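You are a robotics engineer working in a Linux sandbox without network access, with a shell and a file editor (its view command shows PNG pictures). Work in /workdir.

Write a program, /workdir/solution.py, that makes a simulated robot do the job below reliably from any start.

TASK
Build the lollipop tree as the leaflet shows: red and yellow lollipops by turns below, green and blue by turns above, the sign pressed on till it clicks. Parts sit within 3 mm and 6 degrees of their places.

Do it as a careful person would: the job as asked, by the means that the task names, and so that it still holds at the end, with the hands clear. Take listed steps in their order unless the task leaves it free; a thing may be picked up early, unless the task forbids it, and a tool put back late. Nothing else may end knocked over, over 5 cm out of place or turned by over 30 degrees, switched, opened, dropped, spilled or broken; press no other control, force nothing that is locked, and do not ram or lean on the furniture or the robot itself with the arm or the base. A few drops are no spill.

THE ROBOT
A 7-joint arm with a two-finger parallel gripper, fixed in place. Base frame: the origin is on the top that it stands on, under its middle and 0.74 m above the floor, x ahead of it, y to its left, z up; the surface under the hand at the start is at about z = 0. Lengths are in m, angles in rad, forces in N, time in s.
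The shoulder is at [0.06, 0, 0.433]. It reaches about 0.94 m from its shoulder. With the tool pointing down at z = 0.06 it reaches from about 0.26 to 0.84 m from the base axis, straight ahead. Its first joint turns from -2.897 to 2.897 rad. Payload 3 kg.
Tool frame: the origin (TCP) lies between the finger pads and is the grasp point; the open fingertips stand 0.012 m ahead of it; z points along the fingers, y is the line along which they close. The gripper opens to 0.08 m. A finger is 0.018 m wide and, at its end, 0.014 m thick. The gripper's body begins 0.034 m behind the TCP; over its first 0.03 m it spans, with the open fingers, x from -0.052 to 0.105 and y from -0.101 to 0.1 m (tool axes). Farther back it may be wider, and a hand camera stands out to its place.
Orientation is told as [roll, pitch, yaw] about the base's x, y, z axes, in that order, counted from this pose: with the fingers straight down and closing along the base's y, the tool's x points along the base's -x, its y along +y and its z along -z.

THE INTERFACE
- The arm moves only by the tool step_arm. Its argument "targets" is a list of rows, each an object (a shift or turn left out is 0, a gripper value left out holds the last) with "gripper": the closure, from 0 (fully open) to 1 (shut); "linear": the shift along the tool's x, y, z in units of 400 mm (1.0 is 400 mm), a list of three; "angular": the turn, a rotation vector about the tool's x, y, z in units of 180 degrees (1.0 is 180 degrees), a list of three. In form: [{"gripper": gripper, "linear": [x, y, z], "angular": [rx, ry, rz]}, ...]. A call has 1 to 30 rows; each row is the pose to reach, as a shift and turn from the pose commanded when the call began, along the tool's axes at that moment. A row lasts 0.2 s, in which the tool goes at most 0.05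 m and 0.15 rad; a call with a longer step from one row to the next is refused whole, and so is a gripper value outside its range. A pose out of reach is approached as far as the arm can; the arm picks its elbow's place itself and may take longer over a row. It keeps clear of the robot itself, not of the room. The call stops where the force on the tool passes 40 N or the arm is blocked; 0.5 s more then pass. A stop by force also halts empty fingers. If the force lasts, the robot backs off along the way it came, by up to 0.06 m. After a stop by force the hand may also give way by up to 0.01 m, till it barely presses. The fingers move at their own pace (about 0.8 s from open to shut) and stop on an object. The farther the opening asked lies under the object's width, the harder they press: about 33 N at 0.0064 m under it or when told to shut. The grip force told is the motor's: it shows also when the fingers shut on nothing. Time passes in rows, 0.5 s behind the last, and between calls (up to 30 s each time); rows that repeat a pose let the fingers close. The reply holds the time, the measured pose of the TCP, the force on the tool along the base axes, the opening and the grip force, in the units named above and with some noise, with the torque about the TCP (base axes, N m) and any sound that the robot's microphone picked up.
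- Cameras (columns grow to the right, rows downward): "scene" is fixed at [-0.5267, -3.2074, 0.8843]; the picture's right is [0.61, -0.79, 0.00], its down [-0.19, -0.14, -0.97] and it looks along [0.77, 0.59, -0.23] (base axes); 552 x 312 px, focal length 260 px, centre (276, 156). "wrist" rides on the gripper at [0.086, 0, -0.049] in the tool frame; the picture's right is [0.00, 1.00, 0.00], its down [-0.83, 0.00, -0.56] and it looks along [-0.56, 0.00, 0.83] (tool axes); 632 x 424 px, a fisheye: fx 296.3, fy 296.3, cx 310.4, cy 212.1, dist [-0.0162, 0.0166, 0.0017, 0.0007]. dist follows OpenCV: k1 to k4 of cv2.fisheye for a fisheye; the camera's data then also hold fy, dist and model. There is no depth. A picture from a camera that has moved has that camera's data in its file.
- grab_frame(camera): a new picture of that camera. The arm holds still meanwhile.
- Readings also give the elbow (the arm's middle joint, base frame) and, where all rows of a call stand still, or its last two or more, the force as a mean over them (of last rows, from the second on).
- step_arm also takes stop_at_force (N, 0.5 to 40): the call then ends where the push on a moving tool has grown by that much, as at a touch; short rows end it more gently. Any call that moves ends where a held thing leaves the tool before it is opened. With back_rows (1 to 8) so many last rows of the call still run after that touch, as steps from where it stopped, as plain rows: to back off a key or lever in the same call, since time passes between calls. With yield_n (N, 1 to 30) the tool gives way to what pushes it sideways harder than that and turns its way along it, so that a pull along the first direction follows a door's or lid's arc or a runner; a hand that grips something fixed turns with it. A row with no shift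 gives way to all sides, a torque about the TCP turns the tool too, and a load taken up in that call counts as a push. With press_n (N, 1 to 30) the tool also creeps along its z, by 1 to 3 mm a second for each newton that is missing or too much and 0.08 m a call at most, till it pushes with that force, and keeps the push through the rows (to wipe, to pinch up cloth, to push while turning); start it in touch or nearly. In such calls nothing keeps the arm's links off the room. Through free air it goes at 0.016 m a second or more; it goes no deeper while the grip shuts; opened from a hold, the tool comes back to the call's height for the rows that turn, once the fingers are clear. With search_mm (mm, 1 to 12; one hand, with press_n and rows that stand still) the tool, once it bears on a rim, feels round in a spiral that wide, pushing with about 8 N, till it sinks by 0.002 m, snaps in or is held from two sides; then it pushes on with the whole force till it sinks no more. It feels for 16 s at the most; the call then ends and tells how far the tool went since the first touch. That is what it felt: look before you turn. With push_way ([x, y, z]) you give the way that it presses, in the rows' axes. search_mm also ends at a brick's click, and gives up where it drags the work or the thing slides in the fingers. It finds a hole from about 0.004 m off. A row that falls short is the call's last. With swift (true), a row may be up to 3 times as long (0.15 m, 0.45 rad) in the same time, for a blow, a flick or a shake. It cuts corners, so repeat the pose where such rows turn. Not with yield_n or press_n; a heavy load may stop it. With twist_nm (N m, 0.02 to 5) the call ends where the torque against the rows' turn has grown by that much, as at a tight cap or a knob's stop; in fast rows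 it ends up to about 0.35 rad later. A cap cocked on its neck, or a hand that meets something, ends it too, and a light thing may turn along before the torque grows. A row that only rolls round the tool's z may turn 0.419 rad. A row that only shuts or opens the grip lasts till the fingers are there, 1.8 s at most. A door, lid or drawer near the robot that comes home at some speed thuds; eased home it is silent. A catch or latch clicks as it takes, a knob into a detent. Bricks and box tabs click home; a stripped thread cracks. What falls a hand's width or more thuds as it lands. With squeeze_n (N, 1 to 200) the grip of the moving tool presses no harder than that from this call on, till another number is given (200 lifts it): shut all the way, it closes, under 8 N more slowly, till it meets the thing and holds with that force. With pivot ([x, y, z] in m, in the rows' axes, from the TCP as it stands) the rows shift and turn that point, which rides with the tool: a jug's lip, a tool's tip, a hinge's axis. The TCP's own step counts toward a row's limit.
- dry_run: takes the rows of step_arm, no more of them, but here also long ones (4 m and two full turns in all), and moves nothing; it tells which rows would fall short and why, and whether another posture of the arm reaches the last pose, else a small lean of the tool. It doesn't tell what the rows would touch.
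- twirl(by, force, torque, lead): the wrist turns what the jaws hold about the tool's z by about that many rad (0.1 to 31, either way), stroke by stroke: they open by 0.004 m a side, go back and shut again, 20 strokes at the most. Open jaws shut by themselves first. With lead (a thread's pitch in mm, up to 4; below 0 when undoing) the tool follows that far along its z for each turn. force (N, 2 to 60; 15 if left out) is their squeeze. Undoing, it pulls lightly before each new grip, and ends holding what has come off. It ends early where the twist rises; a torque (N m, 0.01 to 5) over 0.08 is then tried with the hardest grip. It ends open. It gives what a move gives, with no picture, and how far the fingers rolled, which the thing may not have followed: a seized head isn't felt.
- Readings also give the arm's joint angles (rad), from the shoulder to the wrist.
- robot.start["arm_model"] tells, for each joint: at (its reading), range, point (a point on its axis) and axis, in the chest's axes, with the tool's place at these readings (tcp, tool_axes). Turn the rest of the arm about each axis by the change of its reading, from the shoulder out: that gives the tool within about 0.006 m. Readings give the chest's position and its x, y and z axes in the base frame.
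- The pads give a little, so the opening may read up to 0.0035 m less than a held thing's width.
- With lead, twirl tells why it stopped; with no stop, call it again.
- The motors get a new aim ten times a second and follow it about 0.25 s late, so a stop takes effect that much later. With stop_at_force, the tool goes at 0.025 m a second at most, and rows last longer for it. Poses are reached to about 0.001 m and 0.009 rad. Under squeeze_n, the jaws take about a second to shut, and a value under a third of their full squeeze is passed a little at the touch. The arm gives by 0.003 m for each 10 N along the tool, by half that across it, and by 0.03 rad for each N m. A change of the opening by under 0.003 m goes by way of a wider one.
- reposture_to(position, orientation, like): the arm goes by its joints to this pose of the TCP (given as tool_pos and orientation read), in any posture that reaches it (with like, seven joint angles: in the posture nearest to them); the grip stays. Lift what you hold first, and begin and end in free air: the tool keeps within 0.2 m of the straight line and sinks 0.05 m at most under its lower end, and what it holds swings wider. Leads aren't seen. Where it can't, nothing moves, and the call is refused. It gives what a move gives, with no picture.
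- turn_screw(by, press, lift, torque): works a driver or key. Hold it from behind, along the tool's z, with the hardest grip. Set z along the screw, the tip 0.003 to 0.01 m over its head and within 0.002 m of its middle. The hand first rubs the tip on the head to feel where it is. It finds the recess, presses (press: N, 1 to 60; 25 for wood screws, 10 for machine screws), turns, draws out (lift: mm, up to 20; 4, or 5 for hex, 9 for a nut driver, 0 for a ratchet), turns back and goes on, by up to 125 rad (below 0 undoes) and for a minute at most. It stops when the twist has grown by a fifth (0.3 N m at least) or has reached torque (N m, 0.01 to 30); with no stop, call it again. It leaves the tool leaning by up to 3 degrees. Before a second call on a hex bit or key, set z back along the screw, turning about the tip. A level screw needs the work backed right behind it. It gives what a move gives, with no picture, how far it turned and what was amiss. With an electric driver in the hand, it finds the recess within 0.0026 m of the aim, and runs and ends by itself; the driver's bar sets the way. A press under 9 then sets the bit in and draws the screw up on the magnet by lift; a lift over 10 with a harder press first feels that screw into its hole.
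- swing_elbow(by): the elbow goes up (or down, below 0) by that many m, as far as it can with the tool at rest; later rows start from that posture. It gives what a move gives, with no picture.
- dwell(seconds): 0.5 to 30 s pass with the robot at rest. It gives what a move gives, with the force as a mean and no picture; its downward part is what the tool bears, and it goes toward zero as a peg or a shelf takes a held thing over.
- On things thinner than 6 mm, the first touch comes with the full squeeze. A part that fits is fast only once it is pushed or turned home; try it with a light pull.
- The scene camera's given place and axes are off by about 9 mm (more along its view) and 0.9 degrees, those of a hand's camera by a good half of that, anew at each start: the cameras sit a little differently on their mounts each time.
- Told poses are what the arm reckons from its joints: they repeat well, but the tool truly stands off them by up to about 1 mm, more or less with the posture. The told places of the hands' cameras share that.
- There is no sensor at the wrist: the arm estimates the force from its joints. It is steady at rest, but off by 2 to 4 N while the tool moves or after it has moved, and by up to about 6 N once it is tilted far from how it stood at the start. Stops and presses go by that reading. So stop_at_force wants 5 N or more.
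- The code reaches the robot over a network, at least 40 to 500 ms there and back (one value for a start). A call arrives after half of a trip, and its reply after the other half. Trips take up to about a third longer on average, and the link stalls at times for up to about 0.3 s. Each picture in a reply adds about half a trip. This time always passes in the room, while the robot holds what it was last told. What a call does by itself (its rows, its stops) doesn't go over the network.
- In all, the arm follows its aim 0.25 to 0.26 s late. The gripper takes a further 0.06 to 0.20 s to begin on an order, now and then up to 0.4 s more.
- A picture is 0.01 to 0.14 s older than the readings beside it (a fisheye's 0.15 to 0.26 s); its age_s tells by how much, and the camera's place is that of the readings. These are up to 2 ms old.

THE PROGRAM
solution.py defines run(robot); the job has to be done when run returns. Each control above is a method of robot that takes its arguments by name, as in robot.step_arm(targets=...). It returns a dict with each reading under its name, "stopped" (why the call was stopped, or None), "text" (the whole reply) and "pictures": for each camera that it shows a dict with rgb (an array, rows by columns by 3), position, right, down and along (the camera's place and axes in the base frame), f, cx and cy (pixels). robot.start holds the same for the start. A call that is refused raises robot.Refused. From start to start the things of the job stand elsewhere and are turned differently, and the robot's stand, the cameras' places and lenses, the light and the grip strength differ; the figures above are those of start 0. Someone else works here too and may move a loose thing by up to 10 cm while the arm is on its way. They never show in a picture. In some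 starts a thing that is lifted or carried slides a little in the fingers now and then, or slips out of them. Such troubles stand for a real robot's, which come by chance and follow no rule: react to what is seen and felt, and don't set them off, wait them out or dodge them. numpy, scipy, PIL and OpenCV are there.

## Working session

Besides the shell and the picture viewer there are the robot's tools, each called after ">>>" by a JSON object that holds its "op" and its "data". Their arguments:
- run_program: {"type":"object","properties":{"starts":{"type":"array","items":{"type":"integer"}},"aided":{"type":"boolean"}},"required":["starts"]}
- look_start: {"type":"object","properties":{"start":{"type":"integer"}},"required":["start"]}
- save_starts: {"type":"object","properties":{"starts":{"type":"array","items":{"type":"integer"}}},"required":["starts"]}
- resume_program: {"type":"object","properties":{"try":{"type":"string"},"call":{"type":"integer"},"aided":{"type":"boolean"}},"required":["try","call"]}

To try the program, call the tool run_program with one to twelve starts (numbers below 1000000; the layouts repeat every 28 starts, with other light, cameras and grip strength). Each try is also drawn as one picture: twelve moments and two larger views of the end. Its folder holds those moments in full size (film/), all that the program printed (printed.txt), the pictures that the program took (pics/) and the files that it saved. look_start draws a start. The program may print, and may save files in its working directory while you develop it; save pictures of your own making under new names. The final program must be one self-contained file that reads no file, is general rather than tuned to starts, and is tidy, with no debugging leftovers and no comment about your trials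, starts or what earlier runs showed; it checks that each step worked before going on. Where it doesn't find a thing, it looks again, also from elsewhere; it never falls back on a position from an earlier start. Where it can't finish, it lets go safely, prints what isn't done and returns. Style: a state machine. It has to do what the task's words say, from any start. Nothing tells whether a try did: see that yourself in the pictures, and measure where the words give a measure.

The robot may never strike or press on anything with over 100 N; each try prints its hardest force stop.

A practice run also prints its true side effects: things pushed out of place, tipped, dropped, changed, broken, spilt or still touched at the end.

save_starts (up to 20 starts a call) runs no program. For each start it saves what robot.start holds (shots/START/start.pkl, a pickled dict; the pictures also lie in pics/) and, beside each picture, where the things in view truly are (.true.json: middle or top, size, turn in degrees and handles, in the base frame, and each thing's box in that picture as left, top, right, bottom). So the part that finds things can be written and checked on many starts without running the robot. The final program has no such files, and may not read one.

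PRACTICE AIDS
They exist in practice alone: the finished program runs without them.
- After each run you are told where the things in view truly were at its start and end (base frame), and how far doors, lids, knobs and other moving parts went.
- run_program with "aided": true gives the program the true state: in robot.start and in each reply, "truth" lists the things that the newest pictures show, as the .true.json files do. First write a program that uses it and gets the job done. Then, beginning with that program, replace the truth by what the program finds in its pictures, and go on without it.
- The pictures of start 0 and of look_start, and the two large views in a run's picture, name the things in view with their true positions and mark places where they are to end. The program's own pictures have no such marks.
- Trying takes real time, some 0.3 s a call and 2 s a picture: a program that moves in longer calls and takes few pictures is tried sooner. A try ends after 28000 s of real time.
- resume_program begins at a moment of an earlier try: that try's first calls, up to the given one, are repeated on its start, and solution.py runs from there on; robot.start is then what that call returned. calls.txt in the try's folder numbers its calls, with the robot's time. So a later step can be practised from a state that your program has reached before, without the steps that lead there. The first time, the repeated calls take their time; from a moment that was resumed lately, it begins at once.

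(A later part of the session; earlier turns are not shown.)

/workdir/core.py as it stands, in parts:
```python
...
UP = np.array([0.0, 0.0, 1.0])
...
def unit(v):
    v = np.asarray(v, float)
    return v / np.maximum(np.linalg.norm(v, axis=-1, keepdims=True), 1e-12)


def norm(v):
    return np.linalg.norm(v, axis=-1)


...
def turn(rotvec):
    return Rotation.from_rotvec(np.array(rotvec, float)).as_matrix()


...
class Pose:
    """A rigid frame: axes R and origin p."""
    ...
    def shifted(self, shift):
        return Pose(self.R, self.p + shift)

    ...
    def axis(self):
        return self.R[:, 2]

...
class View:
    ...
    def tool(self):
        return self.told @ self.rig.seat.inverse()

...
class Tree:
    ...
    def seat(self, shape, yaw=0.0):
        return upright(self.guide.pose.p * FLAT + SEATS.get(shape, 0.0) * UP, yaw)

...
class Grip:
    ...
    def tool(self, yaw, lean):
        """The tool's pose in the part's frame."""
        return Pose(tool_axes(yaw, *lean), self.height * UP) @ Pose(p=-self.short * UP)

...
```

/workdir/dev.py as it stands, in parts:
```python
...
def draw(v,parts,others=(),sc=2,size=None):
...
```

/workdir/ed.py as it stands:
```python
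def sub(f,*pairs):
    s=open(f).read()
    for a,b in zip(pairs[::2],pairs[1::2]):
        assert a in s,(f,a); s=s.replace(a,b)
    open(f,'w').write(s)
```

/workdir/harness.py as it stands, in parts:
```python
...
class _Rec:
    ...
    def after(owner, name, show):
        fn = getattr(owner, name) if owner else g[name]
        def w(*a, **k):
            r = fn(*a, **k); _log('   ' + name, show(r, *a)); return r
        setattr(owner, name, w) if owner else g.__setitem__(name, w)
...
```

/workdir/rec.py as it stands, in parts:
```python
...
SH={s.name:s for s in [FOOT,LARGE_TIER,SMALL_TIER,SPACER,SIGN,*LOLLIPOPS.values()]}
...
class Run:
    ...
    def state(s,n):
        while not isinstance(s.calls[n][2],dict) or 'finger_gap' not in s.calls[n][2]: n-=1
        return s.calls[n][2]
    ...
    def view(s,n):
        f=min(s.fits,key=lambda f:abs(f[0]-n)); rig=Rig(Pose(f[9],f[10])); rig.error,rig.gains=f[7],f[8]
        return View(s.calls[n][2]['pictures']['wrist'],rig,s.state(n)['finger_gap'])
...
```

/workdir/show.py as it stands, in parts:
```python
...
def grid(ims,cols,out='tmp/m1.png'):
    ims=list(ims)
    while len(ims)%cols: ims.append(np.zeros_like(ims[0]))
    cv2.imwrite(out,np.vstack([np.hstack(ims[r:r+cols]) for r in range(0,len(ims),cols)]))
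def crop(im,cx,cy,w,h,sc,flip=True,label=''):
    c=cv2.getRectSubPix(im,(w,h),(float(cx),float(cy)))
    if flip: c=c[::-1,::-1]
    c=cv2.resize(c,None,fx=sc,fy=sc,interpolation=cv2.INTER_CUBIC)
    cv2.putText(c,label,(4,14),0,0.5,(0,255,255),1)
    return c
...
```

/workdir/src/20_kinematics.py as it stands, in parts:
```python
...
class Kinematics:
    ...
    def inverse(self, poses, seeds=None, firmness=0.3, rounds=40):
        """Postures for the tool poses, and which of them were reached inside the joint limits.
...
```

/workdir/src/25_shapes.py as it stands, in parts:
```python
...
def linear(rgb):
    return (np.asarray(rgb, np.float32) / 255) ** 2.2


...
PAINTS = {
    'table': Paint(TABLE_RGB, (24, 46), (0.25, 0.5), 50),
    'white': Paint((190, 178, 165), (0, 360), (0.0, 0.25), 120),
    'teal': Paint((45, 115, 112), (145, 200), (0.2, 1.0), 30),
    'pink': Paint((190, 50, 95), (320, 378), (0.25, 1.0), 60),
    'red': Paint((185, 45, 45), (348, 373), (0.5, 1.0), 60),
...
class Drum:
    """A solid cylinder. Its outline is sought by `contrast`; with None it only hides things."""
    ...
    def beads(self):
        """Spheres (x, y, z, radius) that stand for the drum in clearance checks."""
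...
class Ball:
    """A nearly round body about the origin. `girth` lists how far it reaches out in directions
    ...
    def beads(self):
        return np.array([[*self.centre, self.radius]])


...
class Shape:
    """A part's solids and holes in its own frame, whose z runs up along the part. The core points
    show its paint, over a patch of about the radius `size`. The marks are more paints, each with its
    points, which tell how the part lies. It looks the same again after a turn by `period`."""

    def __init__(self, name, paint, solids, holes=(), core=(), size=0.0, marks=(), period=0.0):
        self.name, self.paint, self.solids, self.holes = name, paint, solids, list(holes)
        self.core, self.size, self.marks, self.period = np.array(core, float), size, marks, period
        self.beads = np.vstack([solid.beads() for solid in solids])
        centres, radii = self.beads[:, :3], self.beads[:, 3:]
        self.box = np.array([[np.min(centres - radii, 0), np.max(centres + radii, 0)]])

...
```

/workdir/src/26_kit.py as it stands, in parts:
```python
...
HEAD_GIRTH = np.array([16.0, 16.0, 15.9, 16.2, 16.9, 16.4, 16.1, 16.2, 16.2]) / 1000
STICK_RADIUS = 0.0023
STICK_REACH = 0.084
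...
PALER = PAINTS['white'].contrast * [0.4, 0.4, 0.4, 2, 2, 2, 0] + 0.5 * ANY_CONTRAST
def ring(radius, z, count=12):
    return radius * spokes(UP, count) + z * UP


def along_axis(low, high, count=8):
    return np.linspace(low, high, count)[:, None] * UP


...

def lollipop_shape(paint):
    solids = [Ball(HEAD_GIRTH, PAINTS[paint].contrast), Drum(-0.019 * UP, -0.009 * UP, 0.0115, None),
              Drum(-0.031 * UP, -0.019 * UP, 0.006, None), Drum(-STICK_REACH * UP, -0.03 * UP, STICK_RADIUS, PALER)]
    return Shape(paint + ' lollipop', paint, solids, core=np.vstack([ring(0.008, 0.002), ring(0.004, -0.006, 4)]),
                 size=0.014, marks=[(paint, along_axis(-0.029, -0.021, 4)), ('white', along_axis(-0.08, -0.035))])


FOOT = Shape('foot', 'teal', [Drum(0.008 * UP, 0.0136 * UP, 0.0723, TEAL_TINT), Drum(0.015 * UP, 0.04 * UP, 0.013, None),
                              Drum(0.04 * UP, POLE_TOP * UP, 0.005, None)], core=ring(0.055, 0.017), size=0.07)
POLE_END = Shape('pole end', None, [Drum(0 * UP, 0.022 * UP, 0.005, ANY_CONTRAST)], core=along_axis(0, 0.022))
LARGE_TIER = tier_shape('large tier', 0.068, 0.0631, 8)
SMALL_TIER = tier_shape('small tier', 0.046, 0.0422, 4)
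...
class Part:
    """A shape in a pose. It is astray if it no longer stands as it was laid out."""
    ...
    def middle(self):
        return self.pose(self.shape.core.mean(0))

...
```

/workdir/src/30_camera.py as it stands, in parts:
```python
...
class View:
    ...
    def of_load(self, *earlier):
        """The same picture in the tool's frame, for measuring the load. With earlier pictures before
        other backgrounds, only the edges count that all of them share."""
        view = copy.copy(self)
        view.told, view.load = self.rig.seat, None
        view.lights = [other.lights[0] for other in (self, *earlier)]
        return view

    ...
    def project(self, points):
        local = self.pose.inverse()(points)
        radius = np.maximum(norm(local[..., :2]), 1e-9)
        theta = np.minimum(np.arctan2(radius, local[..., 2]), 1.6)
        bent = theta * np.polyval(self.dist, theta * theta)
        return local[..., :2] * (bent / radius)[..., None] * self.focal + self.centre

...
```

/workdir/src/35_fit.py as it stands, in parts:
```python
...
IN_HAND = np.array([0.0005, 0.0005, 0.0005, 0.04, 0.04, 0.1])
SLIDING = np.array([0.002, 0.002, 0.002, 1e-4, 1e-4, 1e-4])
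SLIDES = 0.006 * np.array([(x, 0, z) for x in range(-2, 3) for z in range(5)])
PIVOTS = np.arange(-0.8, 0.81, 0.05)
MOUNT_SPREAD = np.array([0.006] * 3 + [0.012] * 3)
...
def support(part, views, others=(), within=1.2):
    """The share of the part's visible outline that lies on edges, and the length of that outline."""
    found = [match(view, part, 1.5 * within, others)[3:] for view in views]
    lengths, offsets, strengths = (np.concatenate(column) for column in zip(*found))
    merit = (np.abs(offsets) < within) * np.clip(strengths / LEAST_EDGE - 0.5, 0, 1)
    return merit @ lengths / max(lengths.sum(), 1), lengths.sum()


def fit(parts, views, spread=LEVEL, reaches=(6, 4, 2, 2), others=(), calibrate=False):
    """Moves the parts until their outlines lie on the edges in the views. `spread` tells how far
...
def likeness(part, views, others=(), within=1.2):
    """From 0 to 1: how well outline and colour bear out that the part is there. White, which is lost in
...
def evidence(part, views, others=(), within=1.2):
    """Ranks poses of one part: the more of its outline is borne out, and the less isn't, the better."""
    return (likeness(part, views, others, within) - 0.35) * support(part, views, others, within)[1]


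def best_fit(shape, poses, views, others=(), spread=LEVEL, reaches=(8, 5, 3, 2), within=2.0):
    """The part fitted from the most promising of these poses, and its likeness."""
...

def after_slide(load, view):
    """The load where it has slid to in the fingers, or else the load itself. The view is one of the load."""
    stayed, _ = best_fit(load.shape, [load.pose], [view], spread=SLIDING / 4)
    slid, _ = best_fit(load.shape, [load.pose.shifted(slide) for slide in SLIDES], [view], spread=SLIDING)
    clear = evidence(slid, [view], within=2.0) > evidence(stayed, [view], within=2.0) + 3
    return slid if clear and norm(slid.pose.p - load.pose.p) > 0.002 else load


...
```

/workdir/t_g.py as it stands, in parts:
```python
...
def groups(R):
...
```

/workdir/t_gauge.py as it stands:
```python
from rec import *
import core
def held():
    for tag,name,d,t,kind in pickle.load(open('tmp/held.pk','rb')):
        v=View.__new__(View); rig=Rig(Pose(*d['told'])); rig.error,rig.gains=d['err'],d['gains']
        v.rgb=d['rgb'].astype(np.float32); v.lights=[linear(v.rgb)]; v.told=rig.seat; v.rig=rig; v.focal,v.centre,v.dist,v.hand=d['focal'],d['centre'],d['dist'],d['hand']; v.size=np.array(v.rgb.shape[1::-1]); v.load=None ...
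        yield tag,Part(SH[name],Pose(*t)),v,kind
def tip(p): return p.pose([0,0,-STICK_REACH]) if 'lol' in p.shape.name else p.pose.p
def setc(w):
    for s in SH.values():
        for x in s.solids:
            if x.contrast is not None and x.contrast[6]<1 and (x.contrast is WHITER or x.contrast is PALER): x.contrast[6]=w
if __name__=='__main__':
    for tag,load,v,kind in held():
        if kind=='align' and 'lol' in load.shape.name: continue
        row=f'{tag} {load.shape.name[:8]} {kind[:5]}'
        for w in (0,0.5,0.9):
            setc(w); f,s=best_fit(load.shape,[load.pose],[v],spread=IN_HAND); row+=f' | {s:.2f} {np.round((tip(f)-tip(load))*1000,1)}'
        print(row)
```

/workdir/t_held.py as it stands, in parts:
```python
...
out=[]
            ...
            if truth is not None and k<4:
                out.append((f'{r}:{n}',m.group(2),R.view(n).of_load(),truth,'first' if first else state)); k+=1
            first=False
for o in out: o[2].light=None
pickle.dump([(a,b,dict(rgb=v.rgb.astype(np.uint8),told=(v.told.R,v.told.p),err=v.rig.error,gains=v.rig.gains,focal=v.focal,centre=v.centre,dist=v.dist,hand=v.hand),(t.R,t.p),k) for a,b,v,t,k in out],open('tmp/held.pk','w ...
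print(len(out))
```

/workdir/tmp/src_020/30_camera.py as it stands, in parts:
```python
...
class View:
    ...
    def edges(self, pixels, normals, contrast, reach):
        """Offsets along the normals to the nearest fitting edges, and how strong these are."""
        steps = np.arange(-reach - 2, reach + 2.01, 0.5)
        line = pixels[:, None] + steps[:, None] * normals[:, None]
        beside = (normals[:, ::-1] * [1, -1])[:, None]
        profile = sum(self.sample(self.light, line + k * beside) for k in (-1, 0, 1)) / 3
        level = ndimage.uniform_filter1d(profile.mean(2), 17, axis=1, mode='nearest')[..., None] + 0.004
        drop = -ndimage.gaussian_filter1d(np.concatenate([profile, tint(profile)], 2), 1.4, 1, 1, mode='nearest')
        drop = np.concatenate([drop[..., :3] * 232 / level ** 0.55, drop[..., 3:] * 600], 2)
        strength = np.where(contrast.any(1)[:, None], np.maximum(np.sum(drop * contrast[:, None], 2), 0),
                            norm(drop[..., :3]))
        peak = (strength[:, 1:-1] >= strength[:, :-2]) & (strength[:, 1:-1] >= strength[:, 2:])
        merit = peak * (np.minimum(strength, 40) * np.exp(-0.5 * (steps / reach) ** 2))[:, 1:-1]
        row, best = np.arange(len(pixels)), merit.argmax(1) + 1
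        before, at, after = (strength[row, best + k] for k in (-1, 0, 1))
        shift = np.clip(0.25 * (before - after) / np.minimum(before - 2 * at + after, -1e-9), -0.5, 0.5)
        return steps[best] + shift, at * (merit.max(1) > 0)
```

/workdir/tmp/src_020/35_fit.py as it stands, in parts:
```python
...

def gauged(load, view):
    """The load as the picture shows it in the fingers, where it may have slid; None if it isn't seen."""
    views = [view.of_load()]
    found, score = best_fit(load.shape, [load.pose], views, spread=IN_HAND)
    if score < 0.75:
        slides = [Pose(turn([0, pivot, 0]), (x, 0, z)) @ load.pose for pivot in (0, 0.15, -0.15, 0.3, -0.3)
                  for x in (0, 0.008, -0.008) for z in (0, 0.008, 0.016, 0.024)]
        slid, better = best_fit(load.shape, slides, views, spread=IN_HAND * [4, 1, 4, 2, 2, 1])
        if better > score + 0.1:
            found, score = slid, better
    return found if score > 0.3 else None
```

```bash
cd /workdir; cp tmp/src_020/30_camera.py src/30_camera.py; python3 - <<'E'
from ed import sub
sub('src/30_camera.py','''        strength = np.where(contrast.any(1)[:, None], np.maximum(np.sum(drop * contrast[:, None], 2), 0),
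                            norm(drop[..., :3]))''','''        strength = np.maximum(np.sum(drop * contrast[:, None, :6], 2), contrast[:, 6:] * norm(drop[..., :3]))''')
sub('t_gauge.py',"v.lights=[linear(v.rgb)]","v.light=linear(v.rgb)")
s=open('src/26_kit.py').read()
a=s.index('def lollipop_shape'); b=s.index("FOOT = ")
s=s[:a]+'''def lollipop_shape(paint):
    solids = [Ball(HEAD_GIRTH, PAINTS[paint].contrast), Drum(-0.019 * UP, -0.011 * UP, 0.0105, None),
              Drum(-0.031 * UP, -0.019 * UP, 0.006, None), Drum(-STICK_REACH * UP, -0.03 * UP, STICK_RADIUS, PALER)]
    core = np.vstack([ring(0.008, 0.002), ring(0.004, -0.006, 4)])
    marks = [(paint, along_axis(-0.029, -0.021, 4)), ('white', along_axis(-0.08, -0.035))]
    shape = Shape(paint + ' lollipop', paint, solids, core=core, size=0.014, marks=marks)
    shape.head = Shape(paint + ' head', paint, solids[:2], core=core)
    return shape


'''+s[b:]
open('src/26_kit.py','w').write(s)
sub('src/25_shapes.py',"        self.beads = np.vstack([solid.beads() for solid in solids])","        self.head, self.beads = self, np.vstack([solid.beads() for solid in solids])")
s=open('src/35_fit.py').read()
s=s[:s.index('def after_slide')]+'''def gauged(load, view):
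    """The load as the picture shows it in the fingers, where it may have slid or turned about the line
    along which they close; None if it isn't seen."""
    views, shape, pose = [view.of_load()], load.shape, load.pose
    stayed, _ = best_fit(shape, [pose], views, spread=IN_HAND)
    head, _ = best_fit(shape.head, [pose.shifted(slide) for slide in SLIDES], views, spread=SLIDING)
    pose = head.pose if norm(head.pose.p - pose.p) > 0.002 else pose
    hinge = Pose(p=np.clip(head.middle(), -0.007, 0.007))
    poses = [hinge @ Pose(turn([0, pivot, 0])) @ hinge.inverse() @ pose for pivot in PIVOTS]
    moved, _ = best_fit(shape, poses, views, spread=IN_HAND)
    found = moved if evidence(moved, views, within=2.0) > evidence(stayed, views, within=2.0) + 2 else stayed
    return found if likeness(found, views, within=2.0) > 0.5 else None


def print_shift(before, after, head):
    """By how many pixels the white print on a held lollipop has moved up or down between two pictures."""
    x, y = np.rint(before.of_load().project(head)).astype(int)
    whiteness = [cv2.GaussianBlur(view.rgb.min(2) / (view.rgb.max(2) + 20), (0, 0), 1) for view in (before, after)]
    lines = [image - cv2.GaussianBlur(image, (0, 0), 3) for image in whiteness]
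    scores = cv2.matchTemplate(lines[1][y - 60:y + 60, x - 30:x + 30], lines[0][y - 32:y + 32, x - 28:x + 28],
                               cv2.TM_CCOEFF_NORMED)
    return scores.max(1).argmax() - 28, scores.max()
'''
open('src/35_fit.py','w').write(s)
sub('src/35_fit.py',"SLIDES = 0.006 * np.array([(x, 0, z) for x in range(-2, 3) for z in range(5)])","SLIDES = np.array([(0.006 * x, 0, 0.004 * z) for x in range(-2, 3) for z in range(-1, 7)])")
E
./build.sh
cat > t_gauge2.py <<'E'
from t_gauge import *
import time
H=list(held()); groups=[]
for h in H:
    if h[3]=='first': groups.append([])
    groups[-1].append(h)
rng=np.random.default_rng(int(sys.argv[1]) if len(sys.argv)>1 else 0)
def mm(x): return f'{norm(x)*1000:4.1f}'
for g in groups:
    tag,load,v,_=g[0]
    if tag.startswith('019') or tag=='020s3:386': continue
    one,s1=best_fit(load.shape,[load.pose],[v],spread=IN_HAND)
    row=f'{tag:11}{load.shape.name[:8]:9} {s1:.2f} {np.round((tip(one)-tip(load))*1000,1)} '
    if 'lol' in load.shape.name: row+=' '.join('%d/%.2f'%print_shift(v,h[2],one.pose.p) for h in g[1:])
    t=time.time(); row+=' same:'+' '.join((lambda f:mm(tip(f)-tip(one)) if f else ' -- ')(gauged(load,h[2])) for h in g); dt=(time.time()-t)/len(g)
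    row+=' wide:'
    for k in range(4):
        c=Pose(p=np.clip(one.middle(),-.007,.007)); moved=Part(load.shape,(c@Pose(turn([0,rng.uniform(-.4,.4)*(k>1),0]))@c.inverse()@one.pose).shifted(-[0.003,0.008,0,0.005][k]*unit([rng.uniform(-.6,.6),0,1])))
        f=gauged(moved,v); row+=' '+(mm(tip(f)-tip(one)) if f else ' -- ')
    print(row,f'{dt:.1f}s',flush=True)
E
python3 t_gauge2.py
```

```text
020s6:47   large ti  0.89 [ 0.  0. -0.]  same: 0.0  0.1  0.1  0.1 wide:  0.0  0.0  9.2  0.0 2.7s
020s6:78   spacer    0.99 [0.4 0.3 0.1]  same: 0.0  0.5  0.5  0.3 wide:  0.2  0.1  0.2  0.1 0.7s
020s6:117  small ti  0.90 [-0.   0.5 -0.1]  same: 0.0  1.0  0.8 wide:  0.0  0.0  --   0.0 1.6s
020s6:143  sign      0.99 [ 0.1 -0.5 -0.3]  same: 0.0  0.5  0.5 wide:  0.1  0.2  0.9  0.3 0.9s
020s6:168  yellow l  0.74 [-1.   0.5 -0.5] 0/0.93 0/0.93 0/0.99 same: 0.0  0.6 12.5  0.1 wide:  0.0  0.2  0.2  0.6 0.7s
020s6:277  red loll  0.85 [ 0.5 -0.5 -0.2] 0/0.91 0/0.99 0/0.91 same: 0.0  0.4  0.2  0.4 wide:  0.5  0.4  0.1  1.2 0.7s
020s6:445  yellow l  0.82 [ 1.3 -0.4  0. ] 0/0.87 0/0.87 0/0.87 same: 0.0  3.0  7.5  0.8 wide:  0.4  0.3  0.1  0.1 0.7s
020s6:624  red loll  0.90 [0.9 0.7 0.4] 0/0.86 0/0.98 1/0.80 same: 0.0  0.4  0.2  0.8 wide:  0.0  0.0  0.1  1.4 0.6s
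020s6:663  red loll  0.93 [-0.1 -0.1 -0.4] 0/0.90 0/1.00 0/0.90 same: 0.0  2.4  0.1  2.4 wide:  0.2  0.1  0.2  0.3 0.7s
020s6:814  yellow l  0.82 [-1.2 -0.   0.1] 0/0.95 0/0.94 0/0.99 same: 0.0  0.3  5.1  0.2 wide:  0.7  0.8  0.3  0.7 0.7s
020s6:854  red loll  0.85 [-0.4  0.2 -0.4] 0/0.85 0/0.85 0/0.85 same: 0.0 14.8  0.8  3.4 wide:  0.6  1.1  0.0  0.9 0.7s
020s6:883  yellow l  0.90 [-1.7 -0.3  0.7] 0/0.98 0/0.99 0/0.96 same: 0.0  6.5  0.1  0.4 wide:  0.0  0.1  0.0  1.3 0.7s
020s6:992  green lo  0.83 [0.7 0.2 0.3] 0/0.89 0/0.99 0/0.86 same: 1.4  0.3  1.5  0.4 wide:  0.1  1.3  0.4  1.0 0.7s
020s6:1123 blue lol  0.83 [-1.   0.1 -0.2] 0/0.86 0/0.99 0/0.84 same: 0.0  2.3  0.1  0.6 wide:  1.1  0.9  2.4  0.8 0.7s
020s6:1165 blue lol  0.96 [-1.7 -0.3  0.6] 0/0.99 0/0.99 same: 0.0  3.8  3.6 wide:  0.1  0.1  0.0  0.1 0.7s
020s6:1192 green lo  0.78 [0.2 0.5 0.1] 0/0.96 0/0.96 -1/0.94 same: 0.0  1.0  0.3 15.2 wide:  0.9 28.5 20.0  2.3 0.7s
020s3:47   large ti  0.98 [-0.   0.2 -0.1]  same: 0.0  0.1  0.0 wide:  0.0  0.0  --   0.0 2.9s
020s3:75   spacer    0.87 [ 0.2 -0.3  0.6]  same: 0.0  1.0  0.7  0.7 wide:  1.7  4.9  0.7 10.5 0.6s
020s3:102  small ti  0.85 [-0.   0.6 -0.1]  same: 0.0  0.9  0.1  0.4 wide:  0.0  0.0  0.0  --  1.6s
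020s3:150  sign      0.96 [ 1.4  0.3 -2.7]  same: 0.0  0.5  0.2 wide:  0.2  0.3  0.3  0.1 0.9s
020s3:175  yellow l  0.84 [-0.4 -0.1 -1. ] 0/0.88 0/0.88 same: 0.0  0.9  4.9 wide:  0.5  0.1  0.3  1.4 0.6s
020s3:205  red loll  0.81 [-0.2  0.4 -0.1] 0/0.90 0/0.99 0/0.86 same: 2.5  3.2  0.2  3.0 wide:  0.5  1.8  0.1  0.1 0.6s
020s3:341  red loll  0.76 [-0.4 -0.3  0.7]  same: 1.2 wide:  2.0  2.1  0.2  3.8 0.6s
020s3:470  red loll  0.81 [ 2.1 -0.1 -2.9] 0/0.97 0/0.92 0/0.91 same: 0.0  0.9  3.5  3.6 wide:  2.8  5.1  0.3  5.4 0.6s
```

```bash
cd /workdir; cat > t_g3.py <<'E'
from t_gauge import *
ims=[]
for tag,load,v,kind in held():
    if kind!='first' or 'lol' not in load.shape.name or tag=='020s3:386': continue
    one,_=best_fit(load.shape,[load.pose],[v],spread=IN_HAND); c=v.project(tip(one)); sc=6
    im=draw(v,[one],sc=sc)[::-1,::-1]; raw=draw(v,[],sc=sc)[::-1,::-1]
    ims.append(np.vstack([show.crop(np.ascontiguousarray(x),c[0]*sc,c[1]*sc,190,230,1,label=tag[3:]) for x in (raw,im)]))
show.grid(ims,8)
E
python3 t_g3.py
```

```text
(no output)
```

View /workdir/tmp/m1.png

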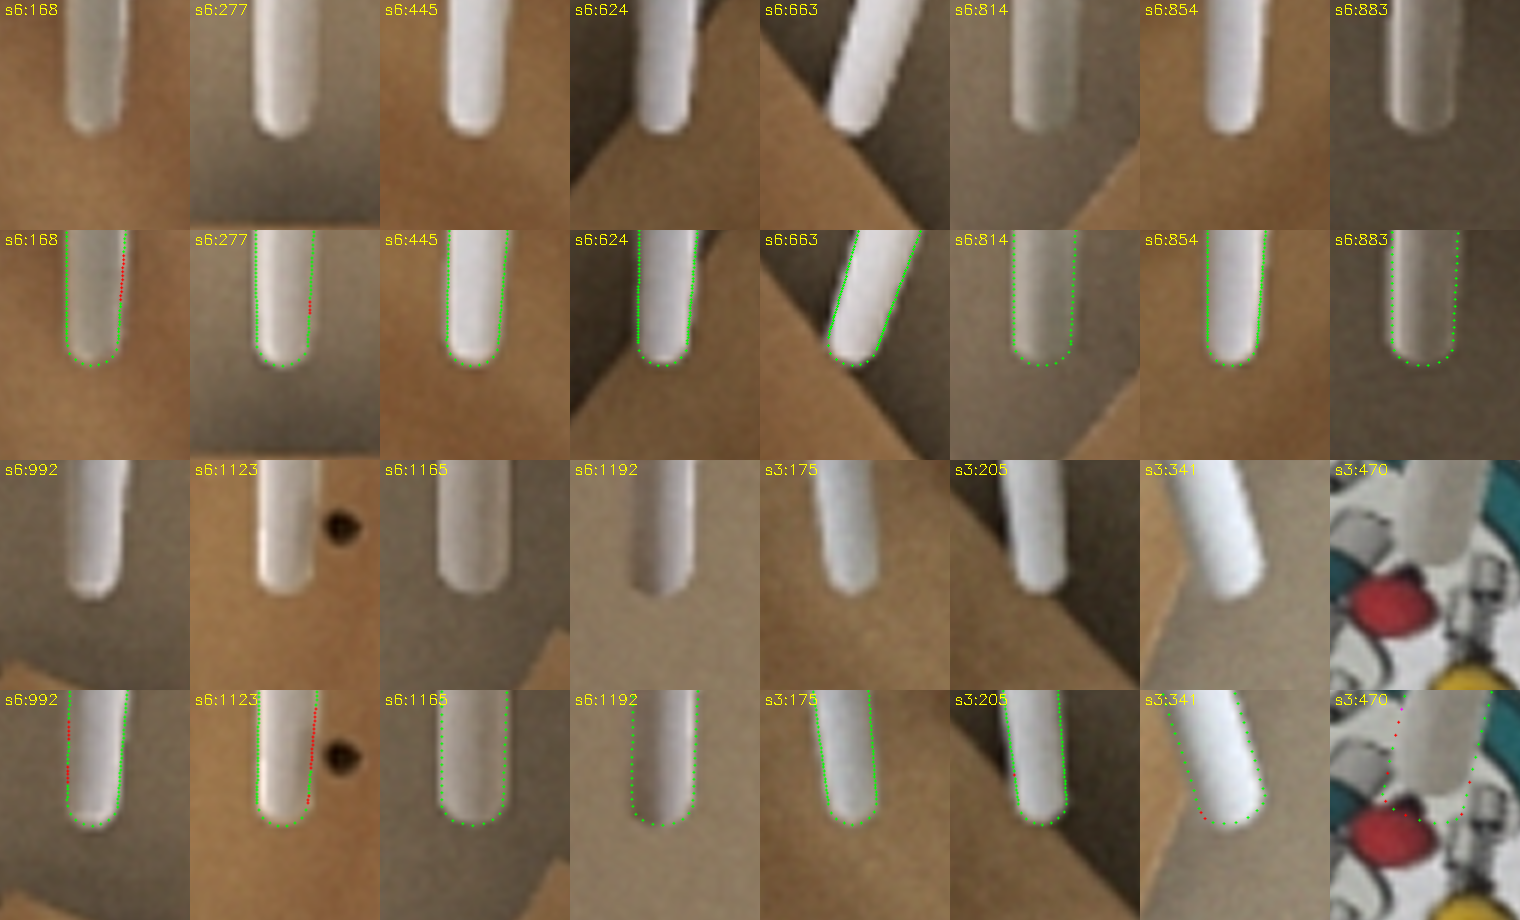

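```bash
cd /workdir; python3 - <<'E'
from rec import *
R=Run('020s3')
f=[f for f in R.fits if f[0]==268][0]; load=Part(SH['red lollipop'],Pose(f[2],f[3])); v0=R.view(268)
for n in (268,274,281,287,294):
    v=R.view(n); vs=[v.of_load()]
    h,s=best_fit(load.shape.head,[load.pose.shifted(x) for x in SLIDES],vs,spread=SLIDING)
    g,s2=best_fit(load.shape,[h.pose],vs,spread=SLIDING)
    print(n,print_shift(v0,v,load.pose.p),(h.pose.p-load.pose.p)*1000,(g.pose.p-load.pose.p)*1000,round(s,2),round(s2,2),'down',-v.tool.R[2],R.state(n)['finger_gap'])
E
python3 rec.py 020s3 4 1.5 190,0,250,300 142 144 146 150
```

```text
268 (np.int64(0), np.float32(1.0)) [-4.82  0.9   2.43] [-0.03 -0.04  0.04] 0.78 0.74 down [-0.21  0.01  0.98] 0.0304
274 (np.int64(-3), np.float32(0.7373935)) [-3.9   0.11  3.14] [-6.1   0.17  4.22] 0.8 0.73 down [ 0.15 -0.    0.99] 0.0297
281 (np.int64(-3), np.float32(0.79264617)) [-3.37  0.02  3.36] [ 4.02 -0.35 -0.41] 0.84 0.64 down [-0.21  0.01  0.98] 0.0297
287 (np.int64(-3), np.float32(0.68398273)) [-4.56  0.33  3.94] [-5.35  0.27  4.37] 0.87 0.87 down [0.13 0.17 0.98] 0.0297
294 (np.int64(-19), np.float32(0.7467173)) [-4.75  0.41 10.92] [ 4.49 -0.26  6.08] 0.62 0.6 down [-0.21  0.01  0.98] 0.0294
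```

View /workdir/tmp/m1.png

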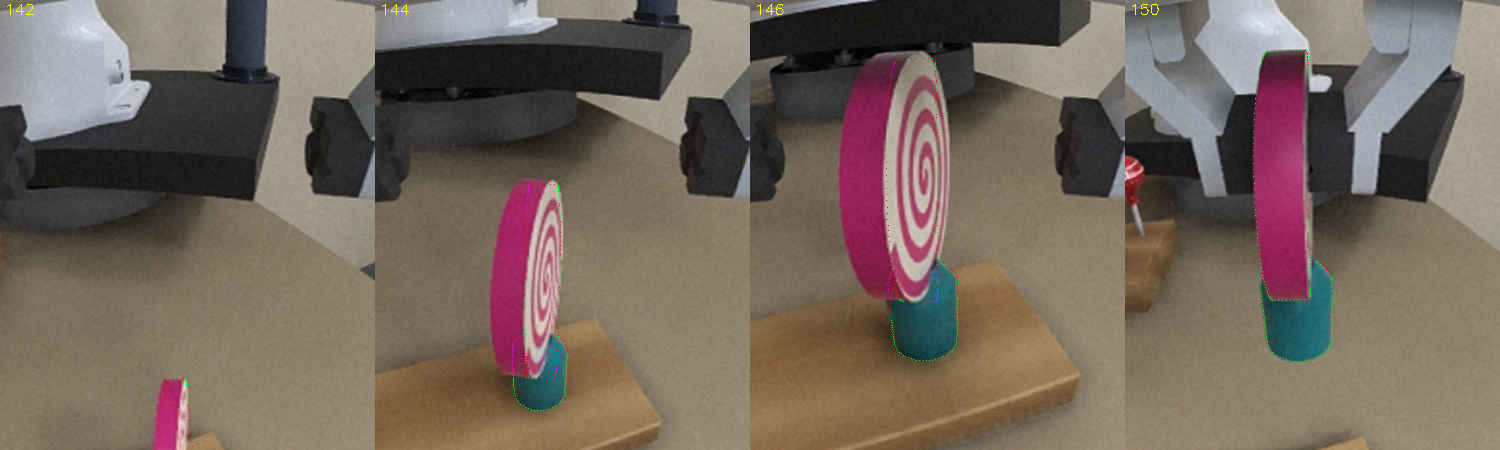

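```bash
cd /workdir; python3 - <<'E'
from ed import sub
sub('src/26_kit.py',"    shape.head = Shape(paint + ' head', paint, solids[:2], core=core)\n",
"    shape.head = Shape(paint + ' head', paint, solids[:2], core=core)\n    shape.end = STICK_END\n",
"def lollipop_shape(paint):","def lollipop_shape(paint):",
"FOOT = Shape(","""STICK_END = Shape('stick end', 'white', [Drum(-STICK_REACH * UP, -0.076 * UP, STICK_RADIUS, PALER),
                                        Drum(-0.076 * UP, -0.06 * UP, 0.003, None)], core=along_axis(-0.084, -0.076))
FOOT = Shape(""")
sub('src/25_shapes.py',"        self.head, self.beads = self, np.vstack([solid.beads() for solid in solids])","        self.head = self.end = self\n        self.beads = np.vstack([solid.beads() for solid in solids])",
'''It looks the same again after a turn by `period`."""''','''It looks the same again after a turn by `period`. A long
    part has shapes of their own for its head, by which it is held, and for its far end."""''')
s=open('src/35_fit.py').read()
s=s[:s.index('def gauged')]+'''def apart(one, other):
    """How far two measures of a part differ at the ends of its axis."""
    ends = one.shape.box[0] * UP
    return norm(one.pose(ends) - other.pose(ends)).max()


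def print_stays(before, after, head):
    """Whether the white print on the head of a held lollipop is where it was in the earlier picture."""
    x, y = np.rint(before.of_load().project(head)).astype(int)
    whiteness = [cv2.GaussianBlur(view.rgb.min(2) / (view.rgb.max(2) + 20), (0, 0), 1) for view in (before, after)]
    then, now = (image - cv2.GaussianBlur(image, (0, 0), 3) for image in whiteness)
    scores = cv2.matchTemplate(now[y - 42:y + 42, x - 36:x + 36], then[y - 32:y + 32, x - 28:x + 28],
                               cv2.TM_CCOEFF_NORMED).max(1)
    return scores.max() > 0.5 and abs(scores.argmax() - 10) <= 2


def has_moved(load, before, after):
    """Whether the load sits otherwise in the fingers than it did in the earlier picture."""
    if load.shape.head is not load.shape:
        return not print_stays(before, after, load.pose.p)
    found, score = best_fit(load.shape, [load.pose], [after.of_load()], spread=IN_HAND)
    return score < 0.6 or apart(found, load) > 0.002


def gauged(load, view, moved):
    """The load as the picture shows it in the fingers, or None if it isn't clearly seen. If it has moved,
    it may have slid down, and turned about the line along which they close."""
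    views, shape, pose = [view.of_load()], load.shape, load.pose
    if moved:
        slides = [pose.shifted(-slide * view.tool.R[2] * [1, 0, 1]) for slide in SLIDES]
        head, _ = best_fit(shape.head, slides, views, spread=IN_HAND / 10)
        hinge = Pose(p=np.clip(head.middle(), -0.007, 0.007))
        pivoted = [Part(shape, hinge @ Pose(turn([0, pivot, 0])) @ hinge.inverse() @ head.pose) for pivot in PIVOTS]
        for part in pivoted:
            fit([part], views, IN_HAND, (6, 3))
        pose = max(pivoted, key=lambda part: support(Part(shape.end, part.pose), views, within=2.0)[0]).pose
    found, score = best_fit(shape, [pose], views, spread=IN_HAND)
    return found if score > 0.5 and support(Part(shape.end, found.pose), views, within=2.0)[0] > 0.7 else None
'''
open('src/35_fit.py','w').write(s)
sub('src/35_fit.py',"SLIDING = np.array([0.002, 0.002, 0.002, 1e-4, 1e-4, 1e-4])\n","",
"SLIDES = np.array([(0.006 * x, 0, 0.004 * z) for x in range(-2, 3) for z in range(-1, 7)])","SLIDES = np.arange(-0.0045, 0.028, 0.0015)",
"PIVOTS = np.arange(-0.8, 0.81, 0.05)","PIVOTS = sorted(np.arange(-20, 21) * 0.04, key=abs)")
sub('t_held.py',"told=(v.told.R,v.told.p),","told=(v.told.R,v.told.p),tool=R0[a],","out=[]","out=[]; R0={}","                out.append(","                R0[f'{r}:{n}']=R.view(n).told.R; out.append(")
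sub('t_gauge.py',"v.told=rig.seat;","v.told=Pose(d['tool'],rig.seat.p);","yield tag,Part(SH[name],Pose(*t)),v,kind","yield tag,Part(SH[name],Pose(*t)),v,kind")
E
./build.sh; python3 t_held.py 020s6 020s3 019s3 019s6
cat > t_gauge2.py <<'E'
from t_gauge import *
import time
H=list(held()); groups=[]
for h in H:
    if h[3]=='first': groups.append([])
    groups[-1].append(h)
rng=np.random.default_rng(int(sys.argv[1]) if len(sys.argv)>1 else 0)
def mm(x): return f'{norm(x)*1000:4.1f}'
for g in groups:
    tag,load,v,_=g[0]
    if tag.startswith('019') or tag=='020s3:386': continue
    one,s1=best_fit(load.shape,[load.pose],[v.of_load()],spread=IN_HAND)
    if tag=='020s3:470': one=load
    row=f'{tag:11}{load.shape.name[:8]:9} {s1:.2f} end {support(Part(load.shape.end,one.pose),[v.of_load()],within=2.)[0]:.2f} '
    row+=''.join('.M'[int(has_moved(one,v,h[2]))] for h in g[1:])
    for mv in (False,True): row+=' |'+' '.join((lambda f:mm(tip(f)-tip(one)) if f else ' -- ')(gauged(load,h[2],mv)) for h in g)
    row+=' wide:'; t=time.time()
    for k in range(4):
        c=Pose(p=np.clip(one.middle(),-.007,.007)); moved=Part(load.shape,(c@Pose(turn([0,rng.uniform(-.4,.4)*(k>1)*(1 if 'lol' in load.shape.name else .3),0]))@c.inverse()@one.pose).shifted([0.003,0.008,0,0.005][k]*unit(v.tool.R[2]*[1,0,1]+[rng.uniform(-.25,.25),0,0])))
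        f=gauged(moved,v,True); row+=' '+(mm(tip(f)-tip(one)) if f else ' -- ')
    print(row,f'{(time.time()-t)/4:.1f}s',flush=True)
E
python3 t_gauge2.py
```

```text
104
020s6:47   large ti  0.89 end 0.89 ... | 0.0  0.1  0.1  0.1 | 0.0  0.1  0.1  0.1 wide:  0.0  0.0  0.0  0.0 2.3s
020s6:78   spacer    0.99 end 0.99 ... | 0.0  0.5  0.5  0.3 | 0.2  0.5  0.5  0.3 wide:  0.1  0.1  0.2  0.2 0.5s
020s6:117  small ti  0.90 end 0.90 .. | 0.0  1.0  0.8 | 0.0  1.1  0.8 wide:  0.0  0.0  0.0  0.0 1.3s
020s6:143  sign      0.99 end 0.99 .. | 0.0  0.5  0.5 | 0.0  0.5  0.5 wide:  0.0  0.0  0.0  0.0 0.7s
020s6:168  yellow l  0.74 end 1.00 ... | 0.0  0.6  --   0.1 | 0.1 17.0 32.7  0.1 wide:  0.4  0.3  0.3  0.3 0.5s
020s6:277  red loll  0.85 end 1.00 ... | 0.0  0.4  0.2  0.4 | 0.1 17.0  0.2 17.0 wide:  0.0  0.6  0.2  0.5 0.5s
020s6:445  yellow l  0.82 end 1.00 ... | 0.0  --   --   0.8 | 0.1 17.9  4.4  --  wide:  0.4  0.5  0.2  0.4 0.5s
020s6:624  red loll  0.90 end 1.00 ... | 0.0  --   0.2  0.8 | 0.7 16.1  0.8  --  wide:  0.3  2.4  0.1 34.3 0.4s
020s6:663  red loll  0.93 end 1.00 ... | 0.0  --   0.1  --  | 0.1  --   0.1  --  wide:  0.3  1.6  0.2  0.6 0.5s
020s6:814  yellow l  0.82 end 1.00 ... | 0.0  --   5.1  0.2 | 0.1 68.0  5.2  0.2 wide:  0.6  0.4  0.4  0.5 0.5s
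020s6:854  red loll  0.85 end 1.00 ... | 0.0  1.0  0.8  3.4 | 0.1 30.0  4.4  3.4 wide:  0.1  0.8  0.1  0.8 0.4s
020s6:883  yellow l  0.90 end 1.00 ... | 0.0  --   0.1  0.4 | 0.0  --   0.1  0.5 wide:  0.1  0.3  0.0  0.1 0.5s
020s6:992  green lo  0.83 end 1.00 ... | 0.0  0.3  0.3  0.4 | 0.1 18.1  0.2  --  wide:  0.3  0.8  0.4  0.1 0.5s
020s6:1123 blue lol  0.83 end 1.00 ... | 0.0  --   0.1  0.6 | 0.0 33.8  0.1  0.6 wide:  0.1  1.7  0.1  0.6 0.5s
020s6:1165 blue lol  0.96 end 1.00 .. | 0.0  --   --  | 0.0  0.5  --  wide:  0.1  0.0  0.0  0.1 0.5s
020s6:1192 green lo  0.78 end 0.96 ... | 0.0  1.0  0.3  --  | 0.2  9.2  0.4  --  wide:  0.1  0.6  0.1  0.7 0.5s
020s3:47   large ti  0.98 end 0.98 .. | 0.0  0.1  0.0 | 0.0  0.1  0.0 wide:  0.0  0.0  0.0  0.0 2.2s
020s3:75   spacer    0.87 end 0.87 .M. | 0.0  1.0  0.7  0.7 | 2.1  1.4  0.8  0.8 wide:  1.1  1.9  2.4  1.8 0.5s
020s3:102  small ti  0.85 end 0.85 ... | 0.0  0.9  0.1  0.3 | 0.0  0.9  0.1  0.3 wide:  0.0  0.0  0.0  0.0 1.5s
020s3:150  sign      0.96 end 0.96 .M | 0.0  0.5  0.2 | 0.1  0.1  1.7 wide:  0.1  0.1  0.1  0.1 0.9s
020s3:175  yellow l  0.84 end 1.00 .. | 0.0  0.9  4.9 | 0.8 18.8 46.2 wide:  0.5  1.9  0.5  1.0 0.5s
020s3:205  red loll  0.81 end 1.00 ... | 0.0  2.1  0.2  1.6 | 0.0 18.0  0.2  1.9 wide:  0.0  1.6  0.0  0.5 0.5s
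020s3:341  red loll  0.76 end 0.96  | 0.0 | 0.4 wide:  2.7  2.8  0.1  0.1 0.5s
020s3:470  red loll  0.81 end 0.84 ... | 3.6  4.5  0.6  0.6 | 3.6  4.7  0.7  0.7 wide:  4.1  2.0  3.6  3.2 0.5s
```

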